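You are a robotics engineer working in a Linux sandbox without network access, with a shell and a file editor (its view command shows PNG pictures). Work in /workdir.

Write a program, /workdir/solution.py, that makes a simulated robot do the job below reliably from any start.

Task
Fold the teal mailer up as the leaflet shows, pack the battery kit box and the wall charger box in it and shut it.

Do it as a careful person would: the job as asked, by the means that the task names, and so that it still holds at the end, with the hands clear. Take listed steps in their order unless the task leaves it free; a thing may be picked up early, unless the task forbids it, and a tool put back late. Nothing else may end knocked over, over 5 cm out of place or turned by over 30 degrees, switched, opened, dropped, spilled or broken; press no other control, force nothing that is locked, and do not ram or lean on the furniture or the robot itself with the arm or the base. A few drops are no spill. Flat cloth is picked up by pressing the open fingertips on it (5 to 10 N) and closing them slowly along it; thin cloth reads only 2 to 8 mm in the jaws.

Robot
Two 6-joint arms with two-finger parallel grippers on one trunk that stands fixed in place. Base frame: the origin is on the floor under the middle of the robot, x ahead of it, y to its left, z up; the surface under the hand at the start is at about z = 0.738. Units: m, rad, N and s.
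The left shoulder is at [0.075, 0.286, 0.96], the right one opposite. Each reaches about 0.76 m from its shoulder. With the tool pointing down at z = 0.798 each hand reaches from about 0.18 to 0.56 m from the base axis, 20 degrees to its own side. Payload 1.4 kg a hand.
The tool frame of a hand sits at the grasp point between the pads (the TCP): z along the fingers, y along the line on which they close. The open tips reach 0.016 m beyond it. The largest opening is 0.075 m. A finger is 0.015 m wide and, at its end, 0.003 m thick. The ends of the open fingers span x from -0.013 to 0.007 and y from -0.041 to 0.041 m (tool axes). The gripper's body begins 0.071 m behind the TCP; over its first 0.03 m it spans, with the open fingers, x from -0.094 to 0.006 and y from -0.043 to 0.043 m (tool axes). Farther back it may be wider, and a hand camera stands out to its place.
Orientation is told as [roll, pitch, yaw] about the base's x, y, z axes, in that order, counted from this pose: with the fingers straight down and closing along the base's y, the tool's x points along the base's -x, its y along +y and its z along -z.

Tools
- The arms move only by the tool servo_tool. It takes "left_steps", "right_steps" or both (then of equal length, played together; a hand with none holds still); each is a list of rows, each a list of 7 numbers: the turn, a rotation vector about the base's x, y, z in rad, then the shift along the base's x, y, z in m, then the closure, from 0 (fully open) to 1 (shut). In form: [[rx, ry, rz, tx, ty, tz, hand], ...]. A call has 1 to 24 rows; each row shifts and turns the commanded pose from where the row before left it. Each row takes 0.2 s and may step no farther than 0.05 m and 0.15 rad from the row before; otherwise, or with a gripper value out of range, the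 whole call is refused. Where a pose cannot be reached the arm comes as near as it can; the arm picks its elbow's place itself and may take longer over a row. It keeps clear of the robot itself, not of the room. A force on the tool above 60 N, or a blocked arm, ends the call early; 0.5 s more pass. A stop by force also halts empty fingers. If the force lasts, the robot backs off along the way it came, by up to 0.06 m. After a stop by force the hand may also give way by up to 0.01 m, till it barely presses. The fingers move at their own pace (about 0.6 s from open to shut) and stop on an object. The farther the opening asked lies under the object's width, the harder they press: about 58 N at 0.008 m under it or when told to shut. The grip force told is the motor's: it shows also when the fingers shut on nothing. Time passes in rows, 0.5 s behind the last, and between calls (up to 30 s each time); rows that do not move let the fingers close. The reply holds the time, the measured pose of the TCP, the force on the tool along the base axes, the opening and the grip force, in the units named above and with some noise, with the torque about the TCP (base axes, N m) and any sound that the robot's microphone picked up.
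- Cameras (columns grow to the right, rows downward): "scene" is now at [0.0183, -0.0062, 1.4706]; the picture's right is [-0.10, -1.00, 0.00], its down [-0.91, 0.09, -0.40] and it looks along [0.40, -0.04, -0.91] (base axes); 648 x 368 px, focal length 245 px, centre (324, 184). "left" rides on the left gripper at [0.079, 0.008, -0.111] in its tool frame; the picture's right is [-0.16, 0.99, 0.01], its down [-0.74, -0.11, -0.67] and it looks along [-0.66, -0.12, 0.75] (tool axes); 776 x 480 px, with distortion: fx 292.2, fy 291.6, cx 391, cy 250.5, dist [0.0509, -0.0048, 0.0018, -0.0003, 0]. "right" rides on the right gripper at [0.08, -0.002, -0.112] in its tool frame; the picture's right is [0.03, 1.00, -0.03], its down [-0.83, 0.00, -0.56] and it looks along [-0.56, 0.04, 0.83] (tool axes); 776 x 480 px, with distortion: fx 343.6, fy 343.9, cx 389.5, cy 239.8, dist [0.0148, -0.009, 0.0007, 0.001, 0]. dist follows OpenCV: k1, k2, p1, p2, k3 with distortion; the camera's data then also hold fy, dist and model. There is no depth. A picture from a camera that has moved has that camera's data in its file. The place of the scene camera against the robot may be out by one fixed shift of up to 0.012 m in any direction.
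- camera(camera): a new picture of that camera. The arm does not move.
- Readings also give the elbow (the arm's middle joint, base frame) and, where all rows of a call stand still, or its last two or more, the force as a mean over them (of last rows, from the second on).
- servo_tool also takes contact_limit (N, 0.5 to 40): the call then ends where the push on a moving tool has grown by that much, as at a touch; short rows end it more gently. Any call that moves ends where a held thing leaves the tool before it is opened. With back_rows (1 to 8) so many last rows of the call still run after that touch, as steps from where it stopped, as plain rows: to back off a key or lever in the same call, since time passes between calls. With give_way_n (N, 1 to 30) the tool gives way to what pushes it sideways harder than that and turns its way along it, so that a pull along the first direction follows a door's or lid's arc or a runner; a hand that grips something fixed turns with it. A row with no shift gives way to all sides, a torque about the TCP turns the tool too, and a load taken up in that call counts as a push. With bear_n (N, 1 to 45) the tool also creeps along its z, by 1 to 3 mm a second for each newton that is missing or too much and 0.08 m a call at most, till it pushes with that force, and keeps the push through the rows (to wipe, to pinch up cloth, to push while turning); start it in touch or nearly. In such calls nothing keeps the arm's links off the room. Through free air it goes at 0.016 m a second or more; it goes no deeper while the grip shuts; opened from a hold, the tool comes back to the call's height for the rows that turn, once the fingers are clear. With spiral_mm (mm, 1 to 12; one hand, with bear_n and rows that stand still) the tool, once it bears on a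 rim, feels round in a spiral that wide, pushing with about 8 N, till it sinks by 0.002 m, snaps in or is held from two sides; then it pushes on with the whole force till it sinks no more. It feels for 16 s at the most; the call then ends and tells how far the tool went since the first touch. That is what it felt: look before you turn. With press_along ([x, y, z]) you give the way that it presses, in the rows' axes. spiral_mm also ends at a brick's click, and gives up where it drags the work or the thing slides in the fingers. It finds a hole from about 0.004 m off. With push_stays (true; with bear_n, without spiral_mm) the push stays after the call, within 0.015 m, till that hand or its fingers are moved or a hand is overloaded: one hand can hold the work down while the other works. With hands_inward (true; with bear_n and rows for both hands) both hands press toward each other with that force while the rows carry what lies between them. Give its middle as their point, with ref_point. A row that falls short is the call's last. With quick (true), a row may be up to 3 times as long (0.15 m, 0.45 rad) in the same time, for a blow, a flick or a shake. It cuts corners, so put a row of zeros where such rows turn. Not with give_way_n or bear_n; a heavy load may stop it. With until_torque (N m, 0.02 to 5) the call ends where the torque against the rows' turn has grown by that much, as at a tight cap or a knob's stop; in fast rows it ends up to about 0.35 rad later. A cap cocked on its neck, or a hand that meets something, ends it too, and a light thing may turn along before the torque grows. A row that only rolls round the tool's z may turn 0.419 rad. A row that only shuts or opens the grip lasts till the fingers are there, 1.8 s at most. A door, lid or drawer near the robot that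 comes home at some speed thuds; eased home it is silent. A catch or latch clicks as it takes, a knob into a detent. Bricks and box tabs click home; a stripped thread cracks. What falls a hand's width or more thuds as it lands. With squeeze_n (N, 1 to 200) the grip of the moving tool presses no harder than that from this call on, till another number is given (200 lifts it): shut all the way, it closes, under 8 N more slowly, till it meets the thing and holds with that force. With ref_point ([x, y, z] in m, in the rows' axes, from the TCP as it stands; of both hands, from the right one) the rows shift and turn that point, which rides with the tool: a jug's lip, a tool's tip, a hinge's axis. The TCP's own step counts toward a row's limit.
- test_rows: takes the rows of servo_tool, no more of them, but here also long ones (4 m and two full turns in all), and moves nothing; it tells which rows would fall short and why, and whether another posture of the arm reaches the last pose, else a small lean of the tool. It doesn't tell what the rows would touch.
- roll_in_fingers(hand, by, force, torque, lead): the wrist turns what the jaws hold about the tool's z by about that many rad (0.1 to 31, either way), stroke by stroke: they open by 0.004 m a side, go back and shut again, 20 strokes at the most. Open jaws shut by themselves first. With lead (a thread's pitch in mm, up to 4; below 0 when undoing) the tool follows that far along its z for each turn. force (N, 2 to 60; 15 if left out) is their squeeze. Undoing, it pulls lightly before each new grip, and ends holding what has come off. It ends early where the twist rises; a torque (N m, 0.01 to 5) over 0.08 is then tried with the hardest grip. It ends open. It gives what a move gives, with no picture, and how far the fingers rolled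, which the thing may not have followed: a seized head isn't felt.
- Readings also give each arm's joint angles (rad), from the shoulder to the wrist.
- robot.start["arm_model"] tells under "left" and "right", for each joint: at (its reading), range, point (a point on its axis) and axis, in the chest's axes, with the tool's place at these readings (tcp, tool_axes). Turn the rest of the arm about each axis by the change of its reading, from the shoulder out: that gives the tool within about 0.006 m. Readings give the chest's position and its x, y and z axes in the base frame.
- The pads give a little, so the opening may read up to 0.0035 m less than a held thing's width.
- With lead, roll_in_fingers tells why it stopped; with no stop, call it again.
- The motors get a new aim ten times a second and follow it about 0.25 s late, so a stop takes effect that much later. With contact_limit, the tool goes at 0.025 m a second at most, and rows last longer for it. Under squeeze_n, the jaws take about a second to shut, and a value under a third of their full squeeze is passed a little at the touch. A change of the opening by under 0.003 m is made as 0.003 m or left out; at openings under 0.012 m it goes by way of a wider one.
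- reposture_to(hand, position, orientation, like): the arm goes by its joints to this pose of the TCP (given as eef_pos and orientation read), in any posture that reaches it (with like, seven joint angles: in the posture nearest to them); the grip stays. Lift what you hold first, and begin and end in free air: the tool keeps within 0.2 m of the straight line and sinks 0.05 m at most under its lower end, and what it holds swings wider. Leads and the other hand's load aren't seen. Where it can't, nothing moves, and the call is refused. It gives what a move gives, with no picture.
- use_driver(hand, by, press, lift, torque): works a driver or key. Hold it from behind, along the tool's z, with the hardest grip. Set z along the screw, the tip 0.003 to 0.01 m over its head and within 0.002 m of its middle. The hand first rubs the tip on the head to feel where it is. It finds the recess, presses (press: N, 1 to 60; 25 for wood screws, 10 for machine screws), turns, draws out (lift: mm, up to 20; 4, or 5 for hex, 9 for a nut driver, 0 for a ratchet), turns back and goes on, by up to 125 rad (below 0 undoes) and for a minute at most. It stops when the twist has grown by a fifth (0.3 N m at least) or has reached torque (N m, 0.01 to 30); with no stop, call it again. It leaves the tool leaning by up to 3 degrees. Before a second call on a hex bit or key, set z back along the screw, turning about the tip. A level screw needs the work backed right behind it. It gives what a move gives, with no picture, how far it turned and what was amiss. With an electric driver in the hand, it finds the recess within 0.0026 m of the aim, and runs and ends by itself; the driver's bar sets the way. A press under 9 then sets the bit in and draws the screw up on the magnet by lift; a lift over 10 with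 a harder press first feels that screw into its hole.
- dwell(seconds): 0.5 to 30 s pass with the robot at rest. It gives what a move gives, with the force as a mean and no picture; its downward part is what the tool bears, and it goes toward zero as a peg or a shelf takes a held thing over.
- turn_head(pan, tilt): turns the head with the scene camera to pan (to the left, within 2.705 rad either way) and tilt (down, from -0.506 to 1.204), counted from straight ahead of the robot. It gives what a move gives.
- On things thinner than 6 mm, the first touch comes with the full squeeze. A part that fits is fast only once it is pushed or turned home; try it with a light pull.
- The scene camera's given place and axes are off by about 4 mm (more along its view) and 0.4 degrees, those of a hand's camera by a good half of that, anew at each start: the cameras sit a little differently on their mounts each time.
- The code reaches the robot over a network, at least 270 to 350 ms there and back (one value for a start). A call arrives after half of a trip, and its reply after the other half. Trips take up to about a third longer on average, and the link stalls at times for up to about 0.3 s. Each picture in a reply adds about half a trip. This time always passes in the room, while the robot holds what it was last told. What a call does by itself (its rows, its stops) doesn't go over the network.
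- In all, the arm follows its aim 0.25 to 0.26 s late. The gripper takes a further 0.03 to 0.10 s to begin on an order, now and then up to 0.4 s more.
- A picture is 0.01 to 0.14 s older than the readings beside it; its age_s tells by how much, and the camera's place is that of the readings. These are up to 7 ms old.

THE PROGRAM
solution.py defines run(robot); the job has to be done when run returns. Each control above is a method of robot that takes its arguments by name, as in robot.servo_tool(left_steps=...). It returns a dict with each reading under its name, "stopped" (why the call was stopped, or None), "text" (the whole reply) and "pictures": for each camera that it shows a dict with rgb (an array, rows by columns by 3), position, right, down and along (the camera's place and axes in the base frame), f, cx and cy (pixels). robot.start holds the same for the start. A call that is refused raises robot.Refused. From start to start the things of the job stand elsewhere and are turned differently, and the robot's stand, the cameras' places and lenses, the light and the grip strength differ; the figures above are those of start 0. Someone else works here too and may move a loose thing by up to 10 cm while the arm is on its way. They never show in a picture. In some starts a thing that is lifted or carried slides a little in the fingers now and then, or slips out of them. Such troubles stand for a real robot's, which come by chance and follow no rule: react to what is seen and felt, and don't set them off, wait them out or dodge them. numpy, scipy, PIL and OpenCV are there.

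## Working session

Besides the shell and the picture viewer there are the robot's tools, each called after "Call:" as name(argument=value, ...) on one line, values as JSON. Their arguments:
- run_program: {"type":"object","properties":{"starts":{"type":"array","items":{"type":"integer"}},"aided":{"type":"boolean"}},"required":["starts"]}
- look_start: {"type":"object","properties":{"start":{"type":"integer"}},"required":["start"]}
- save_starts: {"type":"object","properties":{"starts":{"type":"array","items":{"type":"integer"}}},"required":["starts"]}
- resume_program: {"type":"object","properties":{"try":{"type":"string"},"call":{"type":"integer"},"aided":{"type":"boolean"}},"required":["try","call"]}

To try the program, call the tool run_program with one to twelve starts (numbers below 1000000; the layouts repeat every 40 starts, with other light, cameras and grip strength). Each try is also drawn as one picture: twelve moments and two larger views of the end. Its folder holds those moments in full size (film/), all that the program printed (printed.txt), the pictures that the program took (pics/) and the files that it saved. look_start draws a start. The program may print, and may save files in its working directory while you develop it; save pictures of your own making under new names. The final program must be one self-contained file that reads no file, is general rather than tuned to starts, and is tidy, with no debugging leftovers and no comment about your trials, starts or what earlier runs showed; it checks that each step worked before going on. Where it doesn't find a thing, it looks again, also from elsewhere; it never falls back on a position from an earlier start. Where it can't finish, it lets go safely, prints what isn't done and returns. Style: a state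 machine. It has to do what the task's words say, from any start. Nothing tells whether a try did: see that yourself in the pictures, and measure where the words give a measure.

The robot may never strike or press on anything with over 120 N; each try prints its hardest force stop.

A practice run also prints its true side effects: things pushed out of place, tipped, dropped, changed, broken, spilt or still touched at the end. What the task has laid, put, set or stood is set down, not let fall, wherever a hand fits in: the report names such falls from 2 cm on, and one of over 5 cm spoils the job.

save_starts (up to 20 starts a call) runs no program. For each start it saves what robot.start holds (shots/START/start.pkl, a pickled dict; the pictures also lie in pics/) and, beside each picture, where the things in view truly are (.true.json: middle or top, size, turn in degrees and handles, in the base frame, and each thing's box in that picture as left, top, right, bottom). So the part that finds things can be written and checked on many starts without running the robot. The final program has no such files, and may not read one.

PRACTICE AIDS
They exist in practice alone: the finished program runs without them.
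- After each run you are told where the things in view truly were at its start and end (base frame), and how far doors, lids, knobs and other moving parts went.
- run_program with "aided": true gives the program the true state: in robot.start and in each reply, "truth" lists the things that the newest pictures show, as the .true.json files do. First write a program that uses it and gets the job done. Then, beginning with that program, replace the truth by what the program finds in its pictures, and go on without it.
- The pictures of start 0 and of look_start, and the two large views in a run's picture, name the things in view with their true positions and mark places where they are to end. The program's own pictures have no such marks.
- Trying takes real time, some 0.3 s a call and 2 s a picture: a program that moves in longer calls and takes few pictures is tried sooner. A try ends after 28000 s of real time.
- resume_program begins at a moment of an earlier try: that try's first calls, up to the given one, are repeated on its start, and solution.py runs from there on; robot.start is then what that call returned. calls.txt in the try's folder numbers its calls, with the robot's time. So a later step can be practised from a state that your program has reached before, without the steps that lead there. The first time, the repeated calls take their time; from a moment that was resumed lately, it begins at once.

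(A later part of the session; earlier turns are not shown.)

```bash
cd /workdir && ls && wc -l src/*.py && cat mk.sh && cat src/a_math.py src/b_arm.py src/c_vision.py
```

```text
__pycache__
dry.py
ed.py
exp
lib.py
mk.sh
mont.py
old
pics
reach.py
resume.txt
runs
shots
solution.py
src
start0
summ.py
tmp
top.py
tune.py
    94 src/a_math.py
   268 src/b_arm.py
    76 src/c_vision.py
   143 src/d_blank.py
   221 src/e_rig.py
   150 src/f_track.py
    69 src/f_ucarton.py
    59 src/f_vtable.py
   174 src/g_plan.py
   410 src/h_folds.py
   119 src/i_room.py
   516 src/m_job.py
   103 src/z_dev.py
  2402 total
cat src/[a-y]_*.py src/z_dev.py $1 > solution.py; python3 -m py_compile solution.py
import heapq
import re
from collections import Counter
from contextlib import suppress
from dataclasses import dataclass, replace
from functools import partial

import cv2
import numpy as np
from scipy.linalg import block_diag
from scipy.optimize import least_squares
from scipy.spatial.distance import cdist
from scipy.spatial.transform import Rotation

HANDS = ("left", "right")
SIDE = {"left": 1, "right": -1}
OTHER = {"left": "right", "right": "left"}
MM = 1e-3
DEG = np.pi / 180
EX, EY, EZ = np.eye(3)


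# ---------------------------------------------------------------- geometry

def unit(v):
    v = np.asarray(v, float)
    return v / (np.linalg.norm(v, axis=-1, keepdims=True) + 1e-12)


def cross(a, b):
    a, b = np.asarray(a), np.asarray(b)
    return a[..., [1, 2, 0]] * b[..., [2, 0, 1]] - a[..., [2, 0, 1]] * b[..., [1, 2, 0]]


def dot(a, b):
    return (a * b).sum(-1)


def rotv(v):
    v = np.asarray(v, float)
    angle = np.sqrt(v @ v)
    if angle < 1e-12:
        return np.eye(3)
    x, y, z = v / angle
    k = np.array([[0, -z, y], [z, 0, -x], [-y, x, 0]])
    return np.eye(3) + np.sin(angle) * k + (1 - np.cos(angle)) * (k @ k)


def logr(rot):
    axis = np.array([rot[2, 1] - rot[1, 2], rot[0, 2] - rot[2, 0], rot[1, 0] - rot[0, 1]]) / 2
    sine, cosine = np.sqrt(axis @ axis), (rot.trace() - 1) / 2
    if cosine < -0.9:
        return Rotation.from_matrix(rot).as_rotvec()
    return axis * (np.arctan2(sine, cosine) / sine if sine > 1e-9 else 1.0)


def turn_about(axis, a, b):
    """The angle about the axis that leads from direction a to direction b."""
    return np.arctan2(cross(a, b) @ axis, a @ b - (a @ axis) * (b @ axis))


def pose(p=(0, 0, 0), rot=None):
    t = np.eye(4)
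    t[:3, 3] = p
    if rot is not None:
        t[:3, :3] = rot
    return t


def flat_pose(x, y, z, heading):
    return pose((x, y, z), rotv(heading * EZ))


def inv(t):
    return pose(-t[:3, :3].T @ t[:3, 3], t[:3, :3].T)


def apply(t, points):
    return np.asarray(points, float) @ t[:3, :3].T + t[:3, 3]


def gap(a, b):
    """Shift and turn that lead from pose a to pose b."""
    return b[:3, 3] - a[:3, 3], logr(b[:3, :3] @ a[:3, :3].T)


def blend(a, b, u):
    shift, turn = gap(a, b)
    return pose(a[:3, 3] + u * shift, rotv(u * turn) @ a[:3, :3])


def wrap(angle, period=2 * np.pi):
    return (angle + period / 2) % period - period / 2


# ---------------------------------------------------------------- arms

JOINTS = [0, 1, 3, 4, 5, 6]
TOOL_DOWN = np.diag([-1.0, 1.0, -1.0])
TIP = pose([0, 0, 0.016])
WIDE = 75.0
EASY = np.array([0.16, 0.16, 0.43, 0.16, 0.3, 0.16])
STIFFNESS = np.array([80.0, 80, 80, 10, 10, 10])

# An arm's errors: joint zeros, base pose, sag under load, link lengths, play, camera mount.
ZERO, BASE, SAG, LENGTH, PLAY, MOUNT = (slice(0, 6), slice(6, 12), slice(12, 18), slice(18, 21),
                                        slice(21, 27), slice(27, 33))
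ERROR_MEAN = np.r_[np.zeros(12), 0, 0.001, 0.0005, 0.007, 0.007, 0.005, np.zeros(3), np.full(6, -0.0015),
                   np.zeros(6)]
ERROR_SPREAD = np.r_[0.02, 0.02, 0.02, 0.05, 0.04, 0.04, np.full(3, 0.012), np.full(3, 0.015),
                     1e-6, 0.001, 0.002, 0.005, 0.005, 0.005, np.full(3, 0.005), np.full(6, 0.0012),
                     0.002, 0.002, 0.003, np.full(3, 0.004)]


def finger_balls():
    """Balls (x, y, z, radius) that fill one shut finger, in the fingertip's frame."""
    balls = []
    for depth in (1, 4, 7, 11, 16, 22, 29, 37, 46, 56, 67, 78):
        thick = np.interp(depth, [0, 20, 50, 70], [2, 7.5, 21, 29])
        back = np.interp(depth, [0, 51, 62, 70], [-7, -50, -68, -92])
        radius = min(thick / 2, 6)
        for x in np.linspace(6 - radius, back + radius, 3 + depth // 12):
            balls += [(x, y, -depth, radius) for y in {radius, thick - radius}]
    return np.array(balls) * MM


FINGER = finger_balls()
PALM = np.array([(x, y, -97, 11) for x in np.linspace(-83, -5, 5) for y in np.linspace(-37, 37, 5)]
                + [(-44, 0, z, 30) for z in range(-125, -190, -15)] + [(-80, 0, -114, 17)]) * MM
DECK = np.array([[-0.2, -0.45, 0.795], [0.15, 0.45, 0.855]])
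SHOULDER = {hand: np.array([0.06, 0.3 * side]) for hand, side in SIDE.items()}
POSTS = np.array([(*spot, z, 0.06) for spot in SHOULDER.values() for z in (0.87, 0.92, 0.97)]
                 + [(0, 0, z, 0.05) for z in np.arange(0.9, 1.5, 0.05)])


def fingers(opening):
    finger = FINGER + [0, opening / 2 * MM, 0, 0]
    return np.vstack([finger, finger * [1, -1, 1, 1]])


def carry(t, balls):
    return np.c_[apply(t, balls[:, :3]), balls[:, 3]]


def ball_gap(a, b):
    return (cdist(a[:, :3], b[:, :3]) - a[:, 3:] - b[:, 3]).min()


def block_gap(balls, low, high):
    outside = np.maximum(low - balls[:, :3], balls[:, :3] - high)
    return (np.linalg.norm(np.maximum(outside, 0), axis=1) + np.minimum(outside.max(1), 0) - balls[:, 3]).min()


def deck_gap(balls):
    return min(block_gap(balls, *DECK), ball_gap(balls[::2], POSTS))


def read_pose(reply, hand):
    turn = Rotation.from_euler("xyz", reply[hand + "_orientation"]).as_matrix()
    return pose(reply[hand + "_eef_pos"], turn @ TOOL_DOWN)


class Arm:
    """Kinematics of one arm, what is known of its errors, and how its soft joints trail their aim."""

    def __init__(self, start, hand):
        model = start["arm_model"][hand]
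        self.hand = hand
        chest = np.round(start["chest position"], 3)
        self.q0 = np.array(model["at"])[JOINTS]
        self.points = np.array(model["point"])[JOINTS] + chest
        self.axes = unit(np.array(model["axis"])[JOINTS])
        self.low, self.high = np.array(model["range"])[JOINTS].T
        self.tcp0 = pose(model["tcp"] + chest, Rotation.from_matrix(np.array(model["tool_axes"]).T).as_matrix())
        self.mount = inv(read_pose(start, hand)) @ picture_pose(start["pictures"][hand])
        self.errors = ERROR_MEAN.copy()
        self.sightings = []
        self.q = self.q0.copy()
        self.goal_q = self.q0.copy()
        self.aim_q = self.q0.copy()
        self.aim = self.tcp0.copy()
        self.aim_known = True
        self.way = np.zeros(6)
        self.trim = np.zeros(6)
        self.push = np.zeros(3)
        self.push_at = np.zeros(3)
        self.opening = WIDE
        self.cargo = None
        # The lag of each joint is linear in (1, load, way, way * |load|).
        self.lag = np.zeros((6, 4))
        self.lag[:, 2] = [0.006, 0.008, 0.008, 0.018, 0.014, 0.012]
        self.lag[1:3, 3] = 0.0013
        spread = [[0.004, 1e-6, 0.004, 1e-6]] + [[0.004, 0.001, 0.004, 0.0007]] * 2 + [[0.005, 0.01, 0.007, 0.01]] * 3
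        self.lag_cov = np.array([np.diag(s) ** 2 for s in spread])
        self.take(start)
        aside = pose([0.27, SIDE[hand] * 0.5, 0.96], attitude(SIDE[hand] * 20, 10))
        self.rest = self.reach(aside)[0]

    def take(self, reply):
        rough = np.array(reply[self.hand + "_joint angles"])[JOINTS]
        tcp, jac = self.jacobian(rough)
        shift, turn = gap(tcp, read_pose(reply, self.hand))
        weight = np.r_[np.full(3, 1 / 0.0001), np.full(3, 1 / 0.0005)]
        rows = np.vstack([jac * weight[:, None], np.eye(6) / 0.001])
        self.q = rough + np.linalg.lstsq(rows, np.r_[np.r_[shift, turn] * weight, np.zeros(6)], rcond=None)[0]
        self.force = np.array(reply.get(self.hand + "_mean force", reply[self.hand + "_force"]))
        self.width = reply[self.hand + "_width"]

    def chain(self, q):
        rot, shift = np.eye(3), np.zeros(3)
        points, axes = np.zeros((6, 3)), np.zeros((6, 3))
        for j in range(6):
            points[j], axes[j] = rot @ self.points[j] + shift, rot @ self.axes[j]
            rot = rot @ rotv(self.axes[j] * (q[j] - self.q0[j]))
            shift = points[j] - rot @ self.points[j]
        return pose(shift, rot) @ self.tcp0, points, axes

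    def jacobian(self, q):
        tcp, points, axes = self.chain(q)
        return tcp, np.vstack([cross(axes, tcp[:3, 3] - points).T, axes.T])

    def load(self, q, push=(0, 0, 0)):
        """The torque at each joint of the arm's own weight and of a push with the fingertips."""
        tcp, p, axes = self.chain(q)
        mass = np.array([0, 1.5, 1.0, 0.45, 0.4, 0.75])
        centre = np.array([p[0], (p[1] + p[2]) / 2, (p[2] + p[3]) / 2, p[4], p[5], apply(tcp, [-0.035, 0, -0.09])])
        moment = np.cumsum((mass[:, None] * centre)[::-1], 0)[::-1] - np.cumsum(mass[::-1])[::-1, None] * p
        weight = 9.81 * (moment[:, 0] * axes[:, 1] - moment[:, 1] * axes[:, 0])
        return weight - cross(axes, apply(tcp @ TIP, self.push_at) - p) @ push

    def true_tcp(self, q, way, errors=None, load=None):
        e = self.errors if errors is None else errors
        load = self.load(q, self.push) if load is None else load
        tcp, p, _ = self.chain(q + e[ZERO] + e[SAG] * load + e[PLAY] * way)
        tcp[:3, 3] += e[LENGTH] @ (p[[2, 3, 5]] - p[[1, 2, 3]]) - self.points[0]
        return pose(self.points[0] + e[BASE][:3], rotv(e[BASE][3:])) @ tcp

    def true_camera(self, q, way, errors=None, load=None):
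        e = self.errors if errors is None else errors
        return self.true_tcp(q, way, e, load) @ self.mount @ pose(e[MOUNT][:3], rotv(e[MOUNT][3:]))

    @property
    def tip(self):
        return self.true_tcp(self.q, self.way) @ TIP

    @property
    def goal(self):
        return self.true_tcp(self.goal_q, self.way) @ TIP

    def hand_balls(self, opening):
        """Balls that fill the gripper and its camera, in the fingertips' frame."""
        case = self.mount[:3, 3] - TIP[:3, 3] - 0.011 * self.mount[:3, 2]
        stalk = np.linspace([*case, 0.006], [-0.02, 0, case[2], 0.006], 9)
        return np.vstack([fingers(opening), PALM, stalk, [(*case, 0.017)]])

    def balls(self, q, opening, push=None, at=(0, 0, 0)):
        """Balls that fill the arm from the elbow on; with a push, where the robot takes its aim for that to lie."""
        tcp, p, axes = self.chain(q + (self.errors[ZERO] if push is None else self.lead(q, push, at)))
        wrist = unit(p[4] - p[5] + 0.0353 * tcp[:3, 2])
        links = [(*(p[4] + u * wrist), 0.032) for u in (0.012, 0.036)]
        links += [(*(p[3] + u * axes[3]), 0.034) for u in (-0.012, 0.012)] + [(*(p[3] + p[4]) / 2, 0.03)]
        links = np.vstack([links, np.linspace([*p[2], 0.06], [*p[3], 0.03], 9)[:-1]])
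        true = self.true_tcp(q, self.way) if push is None else tcp
        return np.vstack([carry(true @ TIP, self.hand_balls(opening)), carry(true @ inv(tcp), links)])

    def solve(self, target, q, forward=None, margin=0.05):
        """Joint angles near q that bring the fingertips to the target, and by how much they miss it."""
        forward = forward or (lambda q: self.true_tcp(q, self.way) @ TIP)
        last = np.inf
        for k in range(25):
            shift, turn = gap(forward(q), target)
            miss = np.r_[shift, 0.2 * turn]
            if miss @ miss < 1e-9 or (k > 5 and abs(miss @ miss - last) < 0.02 * last):
                break
            last = miss @ miss
            jac = self.jacobian(q)[1] * np.r_[1, 1, 1, 0.2, 0.2, 0.2][:, None]
            step = jac.T @ np.linalg.solve(jac @ jac.T + 2e-5 * np.eye(6), miss)
            q = np.clip(q + step * min(1, 0.4 / np.abs(step).max()), self.low + margin, self.high - margin)
        return q, np.sqrt(miss @ miss)

    def ideal_joints(self, target):
        """The joint angles of a faultless arm without stops for a pose of the fingertips, and how far it falls short."""
        q, p, axes = self.q0.copy(), self.points, self.axes
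        centre = p[5] + axes[5] * ((p[4] - p[5]) @ axes[5])
        upper, fore, short = np.linalg.norm([p[2] - p[1], p[3] - p[2], centre - p[3]], axis=1)
        moved = target @ inv(self.tcp0 @ TIP)
        turns = [turn_about(axes[0], centre - p[0], apply(moved, centre) - p[0])]
        back = rotv(-turns[0] * axes[0])
        wrist, rot = p[0] + back @ (apply(moved, centre) - p[0]), back @ moved[:3, :3]
        along = rot @ self.tcp0[:3, 2]
        span = wrist - short * unit(along - (along @ axes[1]) * axes[1]) - p[1]
        bend = np.arccos(np.clip((span @ span - upper ** 2 - fore ** 2) / (2 * upper * fore), -0.99, 0.99))
        elbow = bend - turn_about(axes[2], p[2] - p[1], p[3] - p[2])
        turns += [turn_about(axes[1], p[2] - p[1] + rotv(elbow * axes[2]) @ (p[3] - p[2]), span), elbow]
        done = rotv(turns[1] * axes[1]) @ rotv(elbow * axes[2])
        for j, was, wanted in ((3, cross(axes[1], self.tcp0[:3, 2]), cross(axes[1], along)), (4, self.tcp0[:3, 2], along),
                               (5, self.tcp0[:3, 0], rot @ self.tcp0[:3, 0])):
            turns.append(turn_about(axes[j], was, done.T @ wanted))
            done = done @ rotv(turns[j] * axes[j])
        middle = (self.low + self.high) / 2
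        return middle + wrap(q + turns - middle), max(0, np.linalg.norm(span) - 0.995 * (upper + fore))

    def reach(self, target):
        """Joint angles for a true pose of the fingertips, and how far (about in m) it lies outside easy reach."""
        q = self.ideal_joints(target)[0]
        error = inv(self.true_tcp(q - self.errors[ZERO], self.way) @ TIP) @ self.chain(q)[0] @ TIP
        q, short = self.ideal_joints(target @ error)
        q -= self.errors[ZERO]
        return q, short + 0.05 * (EASY - np.minimum(q - self.low, self.high - q)).max()

    def solve_read(self, target, q):
        return self.solve(target, q, lambda q: self.chain(q)[0], -0.05)[0]

    def lag_terms(self, q):
        load = self.load(q)
        return np.c_[np.ones(6), load, self.way, self.way * np.abs(load)]

    def lead(self, q, push, at=(0, 0, 0)):
        tcp, points, axes = self.chain(q)
        return cross(axes, apply(tcp @ TIP, at) - points) @ push / STIFFNESS

    def compliance(self):
        return np.array([self.jacobian(self.goal_q)[1][:3] @ self.lead(self.goal_q, axis) for axis in np.eye(3)]).T

    def row_to(self, q):
        """The aim and opening for a servo row; the aim leads the joints by their lag, so that they come to rest at q."""
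        self.way = np.clip(self.way + (q - self.goal_q) / 0.003, -1, 1)
        self.goal_q = q
        lead = (self.lag_terms(q) * self.lag).sum(1) + self.trim + self.lead(q, self.push, self.push_at)
        self.aim_q = np.clip(q + lead, self.low + 0.01, self.high - 0.01)
        return self.chain(self.aim_q)[0], self.opening

    def learn_lag(self):
        terms = self.lag_terms(self.q)
        for j in np.flatnonzero(np.abs(self.way) > 0.99):
            gain = self.lag_cov[j] @ terms[j]
            gain /= terms[j] @ gain + 0.004 ** 2
            self.lag[j] += gain * np.clip(self.aim_q[j] - self.q[j] - terms[j] @ self.lag[j], -0.03, 0.03)
            self.lag_cov[j] -= np.outer(gain, terms[j] @ self.lag_cov[j])
            self.lag_cov[j, 0, 0] += 0.0005 ** 2

    def calibrate(self, camera, cov):
        """Fit the arm's errors to the poses of its camera that this picture and the earlier ones gave."""
        whiten = np.linalg.inv(np.linalg.cholesky(cov + np.diag(np.repeat([0.0007, 0.0018], 3) ** 2)))
        self.sightings.append((self.q, self.way, self.load(self.q), camera, whiten))

        def misfit(errors):
            out = []
            for q, way, load, seen, whiten in self.sightings:
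                d = inv(seen) @ self.true_camera(q, way, errors, load)
                out.append(whiten @ np.r_[d[:3, 3], logr(d[:3, :3])])
            return np.array(out)

        for k in range(5):
            now = misfit(self.errors)
            trust = np.repeat(1 / np.sqrt(1 + (now ** 2).mean(1) / (4 if k > 1 else 1e4)), 6)
            slopes = [(misfit(self.errors + 1e-3 * step) - now).ravel() / 1e-3 for step in np.diag(ERROR_SPREAD)]
            rows = np.vstack([np.array(slopes).T * trust[:, None], np.eye(len(ERROR_MEAN))])
            wanted = np.r_[-now.ravel() * trust, (ERROR_MEAN - self.errors) / ERROR_SPREAD]
            self.errors = self.errors + ERROR_SPREAD * np.linalg.lstsq(rows, wanted, rcond=None)[0]
        return np.sqrt((misfit(self.errors) ** 2).mean(1))


# ---------------------------------------------------------------- pictures

CELL = 0.005
GRID = np.stack(np.meshgrid(np.arange(-0.25, 1.1, CELL), np.arange(-0.8, 1.0, CELL), indexing="ij"), -1)


def picture_pose(picture):
    axes = np.array([picture["right"], picture["down"], picture["along"]]).T
    return pose(picture["position"], Rotation.from_matrix(axes).as_matrix())


def sample(image, uv):
    uv = uv.astype(np.float32)
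    return cv2.remap(image, uv[..., 0], uv[..., 1], cv2.INTER_LINEAR, borderMode=cv2.BORDER_REPLICATE)


class View:
    """One picture with its camera."""

    def __init__(self, name, picture):
        self.name = name
        self.rgb = np.asarray(picture["rgb"])
        self.size = np.array(self.rgb.shape[1::-1])
        self.focal = np.array([picture["f"], picture.get("fy", picture["f"])])
        self.centre = np.array([picture["cx"], picture["cy"]]) - 0.5
        self.dist = np.array(picture.get("dist", np.zeros(5)), float)
        self.pose = picture_pose(picture)
        self.cov = np.diag(np.repeat([0.0002, 0.0002], 3) ** 2)
        self.free = np.pad(np.ones(self.size[::-1] - 6, np.uint8), 3)
        self.image = cv2.GaussianBlur(self.rgb.astype(np.float32), (0, 0), 0.6 if name == "scene" else 0.8)
        some = self.image[::8, ::8].reshape(-1, 3)
        greys = some[(some.min(1) > 0.72 * some.max(1)) & (some.max(1) > 70) & (some.max(1) < 245)]
        if len(greys) > 100:
            self.image /= np.median(greys / greys.mean(1, keepdims=True), 0)
        r, g, b = np.moveaxis(self.image, 2, 0)
        self.light = (r + g + b) / 3
        self.chroma = np.minimum(g, b) - r
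        self.teal = self.chroma / (self.light + 20)

    def project(self, points, camera=None):
        camera = self.pose if camera is None else camera
        local = (points - camera[:3, 3]) @ camera[:3, :3]
        depth = np.maximum(local[..., 2], 1e-3)
        x, y = local[..., 0] / depth, local[..., 1] / depth
        r = np.minimum(x * x + y * y, 3.5)
        k1, k2, p1, p2, k3 = self.dist
        scale = 1 + r * (k1 + r * (k2 + r * k3)) + 2 * np.clip(p1 * y + p2 * x, -0.02, 0.02)
        return np.stack([x * scale + p2 * r, y * scale + p1 * r], -1) * self.focal + self.centre

    def rays(self, uv):
        matrix = np.array([[self.focal[0], 0, self.centre[0]], [0, self.focal[1], self.centre[1]], [0, 0, 1]])
        flat = cv2.undistortPoints(np.asarray(uv, float).reshape(-1, 1, 2), matrix, self.dist)[:, 0]
        return np.c_[flat, np.ones(len(flat))] @ self.pose[:3, :3].T

    def on_level(self, uv, z):
        rays = self.rays(uv)
        return self.pose[:3, 3] + rays * ((z - self.pose[2, 3]) / np.minimum(rays[:, 2:], -1e-3))

    def from_above(self, image, z):
        """An image of this view laid out on the grid at a height; what doesn't show is nought."""
        uv = self.project(np.insert(GRID, 2, z, -1))
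        return sample(image.astype(np.float32), uv) * self.shows(uv)

    def hide(self, balls):
        """Leave out what these balls cover."""
        local = carry(inv(self.pose), balls)
        local = local[local[:, 2] > 0.35 * np.linalg.norm(local[:, :3], axis=1) + 0.01]
        radii = 2 + (local[:, 3] + 0.02 * local[:, 2]) * self.focal[0] * np.linalg.norm(local[:, :3], axis=1) / local[:, 2] ** 2
        for centre, radius in zip(self.project(local[:, :3], np.eye(4)).astype(int).tolist(), radii):
            cv2.circle(self.free, centre, int(radius), 0, -1)

    def shows(self, uv):
        u, v = np.moveaxis(np.clip(uv + 0.5, 0, self.size - 1).astype(int), -1, 0)
        return self.free[v, u] > 0
```

```bash
cd /workdir && cat src/d_blank.py src/e_rig.py
```

```text
# ---------------------------------------------------------------- the mailer

HALF_CARD = 1.5 * MM


def mailer_panels():
    """Name: parent, a point of the crease, the way out from it and the outline, all on the flat blank in mm."""
    def strip(x0, x1, y):
        return [(x0, -y), (x1, -y), (x1, y), (x0, y)]

    flap = [(265.4, 91), (306, 91), (314, 89), (321, 84.5), (326, 78), (327, 70)]
    panels = {"base": (None, (0, 0), (1, 0), strip(-66.4, 66.4, 108.2)),
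              "front": ("base", (-66.4, 0), (-1, 0), strip(-135.5, -66.4, 104.9)),
              "back": ("base", (66.4, 0), (1, 0), strip(66.4, 135.6, 104.9)),
              "lid": ("back", (135.6, 0), (1, 0), strip(135.6, 265.4, 96.9)),
              "flap": ("lid", (265.4, 0), (1, 0), flap + [(x, -y) for x, y in flap[::-1]])}
    ear = [(70, 104.9), (133.3, 104.9), (131, 141), (117.7, 166.4), (74, 166.4), (70.8, 163)]
    wing = [(138, 96.9), (140, 107), (145, 117), (152, 127), (163, 137), (176, 146.5), (192, 156), (238, 156),
            (257, 96.9)]
    for side, s in SIDE.items():
        for name, parent, x, y, outline in (
                ("front ear", "front", -66.4, 104.9, [(-x, y) for x, y in ear]),
                ("back ear", "back", 66.4, 104.9, ear),
                ("wing", "lid", 135.6, 96.9, wing),
                ("outer", "base", 0, 108.2, [(-67.5, 108.2), (67.5, 108.2), (67.5, 177.3), (-67.5, 177.3)]),
                ("top", side + " outer", 0, 177.3, [(-63.5, 177.3), (63.5, 177.3), (63.2, 184.1), (-63.2, 184.1)]),
                ("inner", side + " top", 0, 184.1, [(-63.2, 184.1), (63.2, 184.1), (60.5, 250.3), (-60.5, 250.3)])):
            panels[f"{side} {name}"] = (parent, (x, s * y), (0, s), [(u, s * v) for u, v in outline])
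    return panels


class Panel:
    def __init__(self, parent, crease, out, outline):
        self.parent = parent
        self.crease = np.r_[crease, 0] * MM
        self.out = np.r_[out, 0.0]
        self.axis = cross(self.out, EZ)
        corners = np.c_[outline, np.zeros(len(outline))] * MM
        if cross(corners, np.roll(corners, -1, 0))[:, 2].sum() < 0:
            corners = corners[::-1]
        self.corners = corners
        self.normals = cross(unit(np.roll(corners, -1, 0) - corners), EZ)
        self.sides = np.resize(np.c_[self.normals[:, :2], -(self.normals * corners).sum(1)], (12, 3))


PANELS = {name: Panel(*data) for name, data in mailer_panels().items()}
NAMES = list(PANELS)
SIDES = np.array([panel.sides for panel in PANELS.values()])


class Mailer:
    """The pose of the mailer's base and the angle of each crease in degrees."""

    def __init__(self, place, angles=None):
        self.place = place
        self.angles = dict.fromkeys(NAMES[1:], 0.0) | (angles or {})
        self.frames = {"base": place}
        for name, angle in self.angles.items():
            panel = PANELS[name]
            turn = rotv(angle * DEG * panel.axis)
            self.frames[name] = self.frames[panel.parent] @ pose(panel.crease - turn @ panel.crease, turn)
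        self.stack = np.array(list(self.frames.values()))
        self.heading = np.arctan2(-place[0, 1], place[1, 1])
        self.tilt = np.arccos(min(place[2, 2], 1)) / DEG
        self.level = rotv(self.heading * EZ)
        self.hinge = apply(place, PANELS["back"].crease)

    def bent(self, angles, fixed="base"):
        """The mailer with these creases at new angles, while one panel stays where it is."""
        new = Mailer(self.place, self.angles | angles)
        if fixed == "base":
            return new
        return Mailer(self.frames[fixed] @ inv(new.frames[fixed]) @ self.place, new.angles)

    def at(self, x, y, heading):
        return Mailer(flat_pose(x, y, self.place[2, 3], heading), self.angles)

    def latched(self, side):
        return self.angles[side + " outer"] > 80 and self.angles[side + " top"] + self.angles[side + " inner"] > 160

    def turned(self, angle):
        return Mailer(pose(self.place[:3, 3], rotv(angle * EZ) @ self.place[:3, :3]), self.angles)

    def lying(self):
        """The mailer with its base turned down onto the table about the back wall's crease."""
        return Mailer(pose(self.hinge, self.level) @ pose(-PANELS["back"].crease), self.angles)

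    def point(self, name, x, y, z=0.0):
        """Where the point of a panel is now that lies at x, y, z (mm) on the flat blank."""
        return apply(self.frames[name], np.array([x, y, z]) * MM)

    def vector(self, name, x, y, z):
        return self.frames[name][:3, :3] @ [x, y, z]

    def locate(self, points):
        """For each panel and point: how far it lies beyond the outline, and how high over the middle of the card."""
        local = (points - self.stack[:, None, :3, 3]) @ self.stack[:, :3, :3]
        beyond = (SIDES[..., :2] @ local[..., :2].transpose(0, 2, 1) + SIDES[..., 2:]).max(1)
        return np.maximum(beyond, 0), local[..., 2]

    def hits(self, eye, points):
        """For each panel and point: how far behind the point the ray from the eye meets the panel, if it does."""
        start, local = ((p - self.stack[:, None, :3, 3]) @ self.stack[:, :3, :3] for p in (eye, points))
        share = start[..., 2] / (start[..., 2] - local[..., 2] + 1e-12)
        met = start[..., :2] + share[..., None] * (local - start)[..., :2]
        inside = (SIDES[..., :2] @ met.transpose(0, 2, 1) + SIDES[..., 2:]).max(1) < 0
        return np.where(inside & (share > 0), (share - 1) * np.linalg.norm(points - eye, axis=1), np.inf)

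    def gaps(self, balls):
        beyond, height = self.locate(balls[:, :3])
        return np.hypot(beyond, np.maximum(np.abs(height) - HALF_CARD, 0)) - balls[:, 3]


CARTONS = {"battery kit box": (0.104, 0.052, 0.018), "wall charger box": (0.082, 0.046, 0.026)}


@dataclass
class Carton:
    """A box to be packed: the pose of the middle of its underside, with x along its length, and its size."""
    name: str
    place: np.ndarray
    size: np.ndarray

    @property
    def heading(self):
        return np.arctan2(self.place[1, 0], self.place[0, 0])

    def points(self, shares):
        return apply(self.place, np.multiply(shares, self.size))

    def facing(self, heading):
        """The same box with its x turned end for end if that is nearer to the heading."""
        return replace(self, place=self.place @ pose(rot=rotv(np.pi * (np.cos(self.heading - heading) < 0) * EZ)))

    def gap(self, balls):
        return block_gap(carry(inv(self.place), balls), self.size * [-0.5, -0.5, 0], self.size * [0.5, 0.5, 1])

    def balls(self):
        radius = self.size[2] / 2
        x, y = self.size[:2] / 2 - 0.7 * radius
        return carry(self.place, np.array([(u, v, radius, radius) for u in np.linspace(-x, x, 6) for v in (-y, 0, y)]))

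# ---------------------------------------------------------------- the robot as a whole

class Trouble(Exception):
    """A step did not work out."""


def attitude(heading, tilt=0.0, roll=0.0):
    """A hand's turn, in degrees: its body lies towards the heading from its tips; tilt swings the tips that way."""
    return rotv(heading * DEG * EZ) @ rotv(roll * DEG * EX) @ rotv(-tilt * DEG * EY) @ TOOL_DOWN


@dataclass
class Stop:
    """A pose of the fingertips on a path, the opening (mm) and push (N) there, and what the mailer does then."""
    pose: np.ndarray
    opening: float = 0.0
    force: tuple = (0.0, 0.0, 0.0)
    mailer: Mailer = None
    touch: tuple = ()
    clasp: tuple = ()
    speed: float = 0.08
    pause: int = 0
    exact: bool = False
    ratchet: bool = False
    held: bool = True
    at: tuple = (0.0, 0.0, 0.0)

    def shifted(self, by, **changes):
        return replace(self, pose=pose(by) @ self.pose, **changes)

    def rows_from(self, last):
        shift, turn = gap(last.pose, self.pose)
        return 1 + int(max(np.linalg.norm(shift) / (0.2 * self.speed), np.linalg.norm(turn) / min(0.1, 1.5 * self.speed),
                           np.linalg.norm(np.subtract(self.force, last.force)) / 4,
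                           abs(self.opening - last.opening) / 8 * (self.speed < 0.07)))


class Rig:
    """Moves the fingertips to true poses and takes pictures."""

    def __init__(self, robot):
        self.robot = robot
        self.arms = {hand: Arm(robot.start, hand) for hand in HANDS}
        self.scene_fix = np.eye(4)
        self.clicks = 0

    def call(self, name, **arguments):
        try:
            reply = getattr(self.robot, name)(**arguments)
        except self.robot.Refused as refusal:
            raise Trouble(f"a call was refused: {refusal}") from refusal
        for arm in self.arms.values():
            arm.take(reply)
        self.clicks += sum(line.count("click") for line in reply["text"].split("\n") if line.startswith("heard"))
        return reply

    def look(self, name):
        view = View(name, self.robot.camera(camera=name)["pictures"][name])
        if name == "scene":
            view.pose = view.pose @ self.scene_fix
        else:
            arm = self.arms[name]
            arm.q = arm.solve_read(view.pose @ inv(arm.mount), arm.q)
            view.pose = arm.true_camera(arm.q, arm.way)
            doubt = np.interp(len(arm.sightings), [0, 1, 5, 7], [6, 3.5, 2.5, 1])
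            view.cov = np.diag(np.repeat([0.003, 0.012], 3) * doubt) ** 2
        for hand, arm in self.arms.items():
            balls, joints = arm.balls(arm.q, arm.width / MM), arm.chain(arm.q)[1]
            view.hide(balls[:2 * len(FINGER) + 25] if hand == name else balls)
            view.hide(np.linspace([*joints[1], 0.055], [*joints[2], 0.05], 8))
        return view

    def send(self, aims, **options):
        """Send one call's worth of aims. Gives how many are done, and why the call was cut short if it was."""
        rows, ends = {hand: [] for hand in aims}, [0]
        count = len(next(iter(aims.values())))
        for k in range(int(np.ceil(count / np.ceil(count / 22)))):
            gaps = {hand: gap(self.arms[hand].aim, aims[hand][k][0]) for hand in aims}
            pieces = 1 + int(max(max(np.linalg.norm(shift) / 0.048, np.linalg.norm(turn) / 0.145)
                                 for shift, turn in gaps.values()))
            if k and ends[-1] + pieces > 24:
                break
            ends.append(ends[-1] + pieces)
            for hand, (shift, turn) in gaps.items():
                self.arms[hand].aim, opening = aims[hand][k]
                rows[hand] += [np.r_[turn / pieces, shift / pieces, np.clip(1 - opening / WIDE, 0, 1)].tolist()] * pieces
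        reply = self.call("servo_tool", **{hand + "_steps": rows[hand] for hand in aims}, **options)
        why = reply["stopped"] or next((line for line in reply["text"].split("\n") if "out of reach" in line), None)
        if not why:
            return len(ends) - 1, None
        for hand in HANDS if reply["stopped"] else aims:
            self.arms[hand].aim, self.arms[hand].aim_known = read_pose(reply, hand), False
        row = re.search(r"row (\d+)", why)
        return int(np.searchsorted(ends, int(row[1]) if row else 1)) - 1, why

    def play(self, aims, **options):
        """Go through lists of aims. Card that slips from between the fingers is no reason to stop."""
        slips, carrying = 0, any(self.arms[hand].cargo for hand in aims)
        while any(aims.values()):
            done, why = self.send(aims, **options)
            slips += bool(why)
            if why and (carrying or slips > 8 or "left the tool" not in why):
                raise Trouble(why)
            aims = {hand: rest[done:] for hand, rest in aims.items()}

    def fix_aim(self, hand):
        """After a call that was cut short, tell the robot the hand's aim anew."""
        arm = self.arms[hand]
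        turn = Rotation.from_matrix(arm.aim[:3, :3] @ TOOL_DOWN).as_euler("xyz")
        if arm.aim_known:
            return
        with suppress(Trouble):
            self.call("reposture_to", hand=hand, position=arm.aim[:3, 3].tolist(), orientation=turn.tolist(),
                      like=np.insert(arm.aim_q, 2, 0).tolist())
            arm.aim_known = True

    def move(self, paths, **options):
        """Lead the fingertips along straight lines through stops; the hands pass their k-th stops together."""
        arms = {hand: self.arms[hand] for hand in paths}
        last = {hand: Stop(arm.goal, arm.opening, arm.push) for hand, arm in arms.items()}
        rows, first = {hand: [] for hand in paths}, {hand: arm.opening for hand, arm in arms.items()}
        for stops in zip(*paths.values()):
            stops = dict(zip(paths, stops))
            count = max(stops[hand].rows_from(last[hand]) for hand in paths)
            for hand, arm in arms.items():
                a, b = last[hand], stops[hand]
                arm.push_at = b.at
                for u in np.arange(1, count + 1) / count:
                    arm.push = (1 - u) * np.asarray(a.force) + u * np.asarray(b.force)
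                    arm.opening = (1 - u) * a.opening + u * b.opening
                    rows[hand].append(arm.row_to(arm.solve(blend(a.pose, b.pose, u), arm.goal_q)[0]))
                rows[hand] += [arm.row_to(arm.goal_q)] * max(stop.pause for stop in stops.values())
            last = stops
        if any(opening != first[hand] for hand in paths for _, opening in rows[hand]):
            # The fingers answer about a row sooner than the arm.
            for hand in paths:
                aims, openings = zip(*rows[hand])
                rows[hand] = list(zip(aims + aims[-1:], (first[hand],) + openings))
        self.play(rows, **options)

    def settle(self, hands, within=0.0012, tries=3):
        """Trim the aims until the fingertips rest where they should."""
        for _ in range(tries):
            rows = {}
            for hand in hands:
                arm = self.arms[hand]
                if np.linalg.norm(gap(arm.tip, arm.goal)[0]) > within:
                    goal = arm.goal_q
                    short = goal - arm.q
                    arm.trim += 0.8 * short * (short * arm.way > 0)
                    arm.trim += 0.5 * short * (short * arm.way <= 0)
                    arm.goal_q = goal - short * (np.abs(short) > 0.002)
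                    rows[hand] = [arm.row_to(goal)]
            if not rows:
                return
            self.play(rows)

    def press_on(self, hand, within=0.001, tries=4):
        """Push harder until the fingertips have got as far as they should against what resists them."""
        arm = self.arms[hand]
        way = unit(arm.push)
        for _ in range(tries):
            short = gap(arm.tip, arm.goal)[0] @ way
            if short < within:
                return
            stiffness = 1 / (way @ arm.compliance() @ way)
            self.move({hand: [Stop(arm.goal, arm.opening, arm.push + min(3.0, 0.3 + stiffness * short) * way)]})

    def slide(self, paths):
        """Drag what the hands hold along these stops, and pull harder at the end until it has come all the way."""
        arms = {hand: self.arms[hand] for hand in paths}
        offsets = {hand: gap(arm.tip, arm.goal)[0] for hand, arm in arms.items()}
        self.move(paths)
        for _ in range(4):
            shorts = {hand: (gap(arm.tip, arm.goal)[0] - offsets[hand]) * [1, 1, 0] for hand, arm in arms.items()}
            if max(map(np.linalg.norm, shorts.values())) < 0.004:
                return
            self.move({hand: [Stop(arm.goal, arm.opening, arm.push + np.clip(
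                0.8 * np.linalg.solve(arm.compliance(), shorts[hand]), -4, 4), pause=1)] for hand, arm in arms.items()})

    def ratchet(self, hand, stop):
        """Squeeze again and again until the doubled wall is as thin as it should be."""
        arm, stop = self.arms[hand], replace(stop, speed=0.08)
        for _ in range(8):
            if arm.width > 0.0105:
                self.move({hand: [replace(stop, opening=arm.width / MM + 7, pause=1), stop]})

    def relax(self):
        """Give up all pushing and let the arms rest where they are."""
        for arm in self.arms.values():
            arm.push, arm.trim, arm.goal_q = np.zeros(3), np.zeros(6), arm.q
            if not arm.cargo and arm.width > 0.001:
                arm.opening = min(WIDE, arm.width / MM + 12)
        self.play({hand: [arm.row_to(arm.q)] * 2 for hand, arm in self.arms.items()}, squeeze_n=200)

    def open_to(self, hand, opening, **options):
        if opening != self.arms[hand].opening:
            self.arms[hand].opening = opening
            self.play({hand: [(self.arms[hand].aim, opening)]}, **options)

    def swing(self, routes):
        """Go by the joints through these lists of joint angles, all hands in the same time."""
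        ways, lengths = {}, {}
        for hand, route in routes.items():
            arm = self.arms[hand]
            knots = [arm.goal_q, *route]
            ways[hand] = np.vstack([knots[0]] + [np.linspace(a, b, 9)[1:] for a, b in zip(knots, knots[1:])])
            poses = [arm.chain(q)[0] for q in ways[hand]]
            lengths[hand] = np.cumsum([0] + [max(np.linalg.norm(shift) / 0.04, np.linalg.norm(turn) / 0.13, 1e-6)
                                             for shift, turn in map(gap, poses, poses[1:])])
        sizes = np.r_[0.3, np.ones(int(max(length[-1] for length in lengths.values()))), 0.5, 0.2, 0.06]
        rows = {}
        for hand, length in lengths.items():
            arm, rows[hand] = self.arms[hand], []
            for u in np.cumsum(sizes) / sizes.sum() * length[-1]:
                arm.trim *= 0.7
                rows[hand].append(arm.row_to(np.array([np.interp(u, length, joint) for joint in ways[hand].T])))
        self.play(rows)
        for hand in routes:
            self.arms[hand].learn_lag()
```

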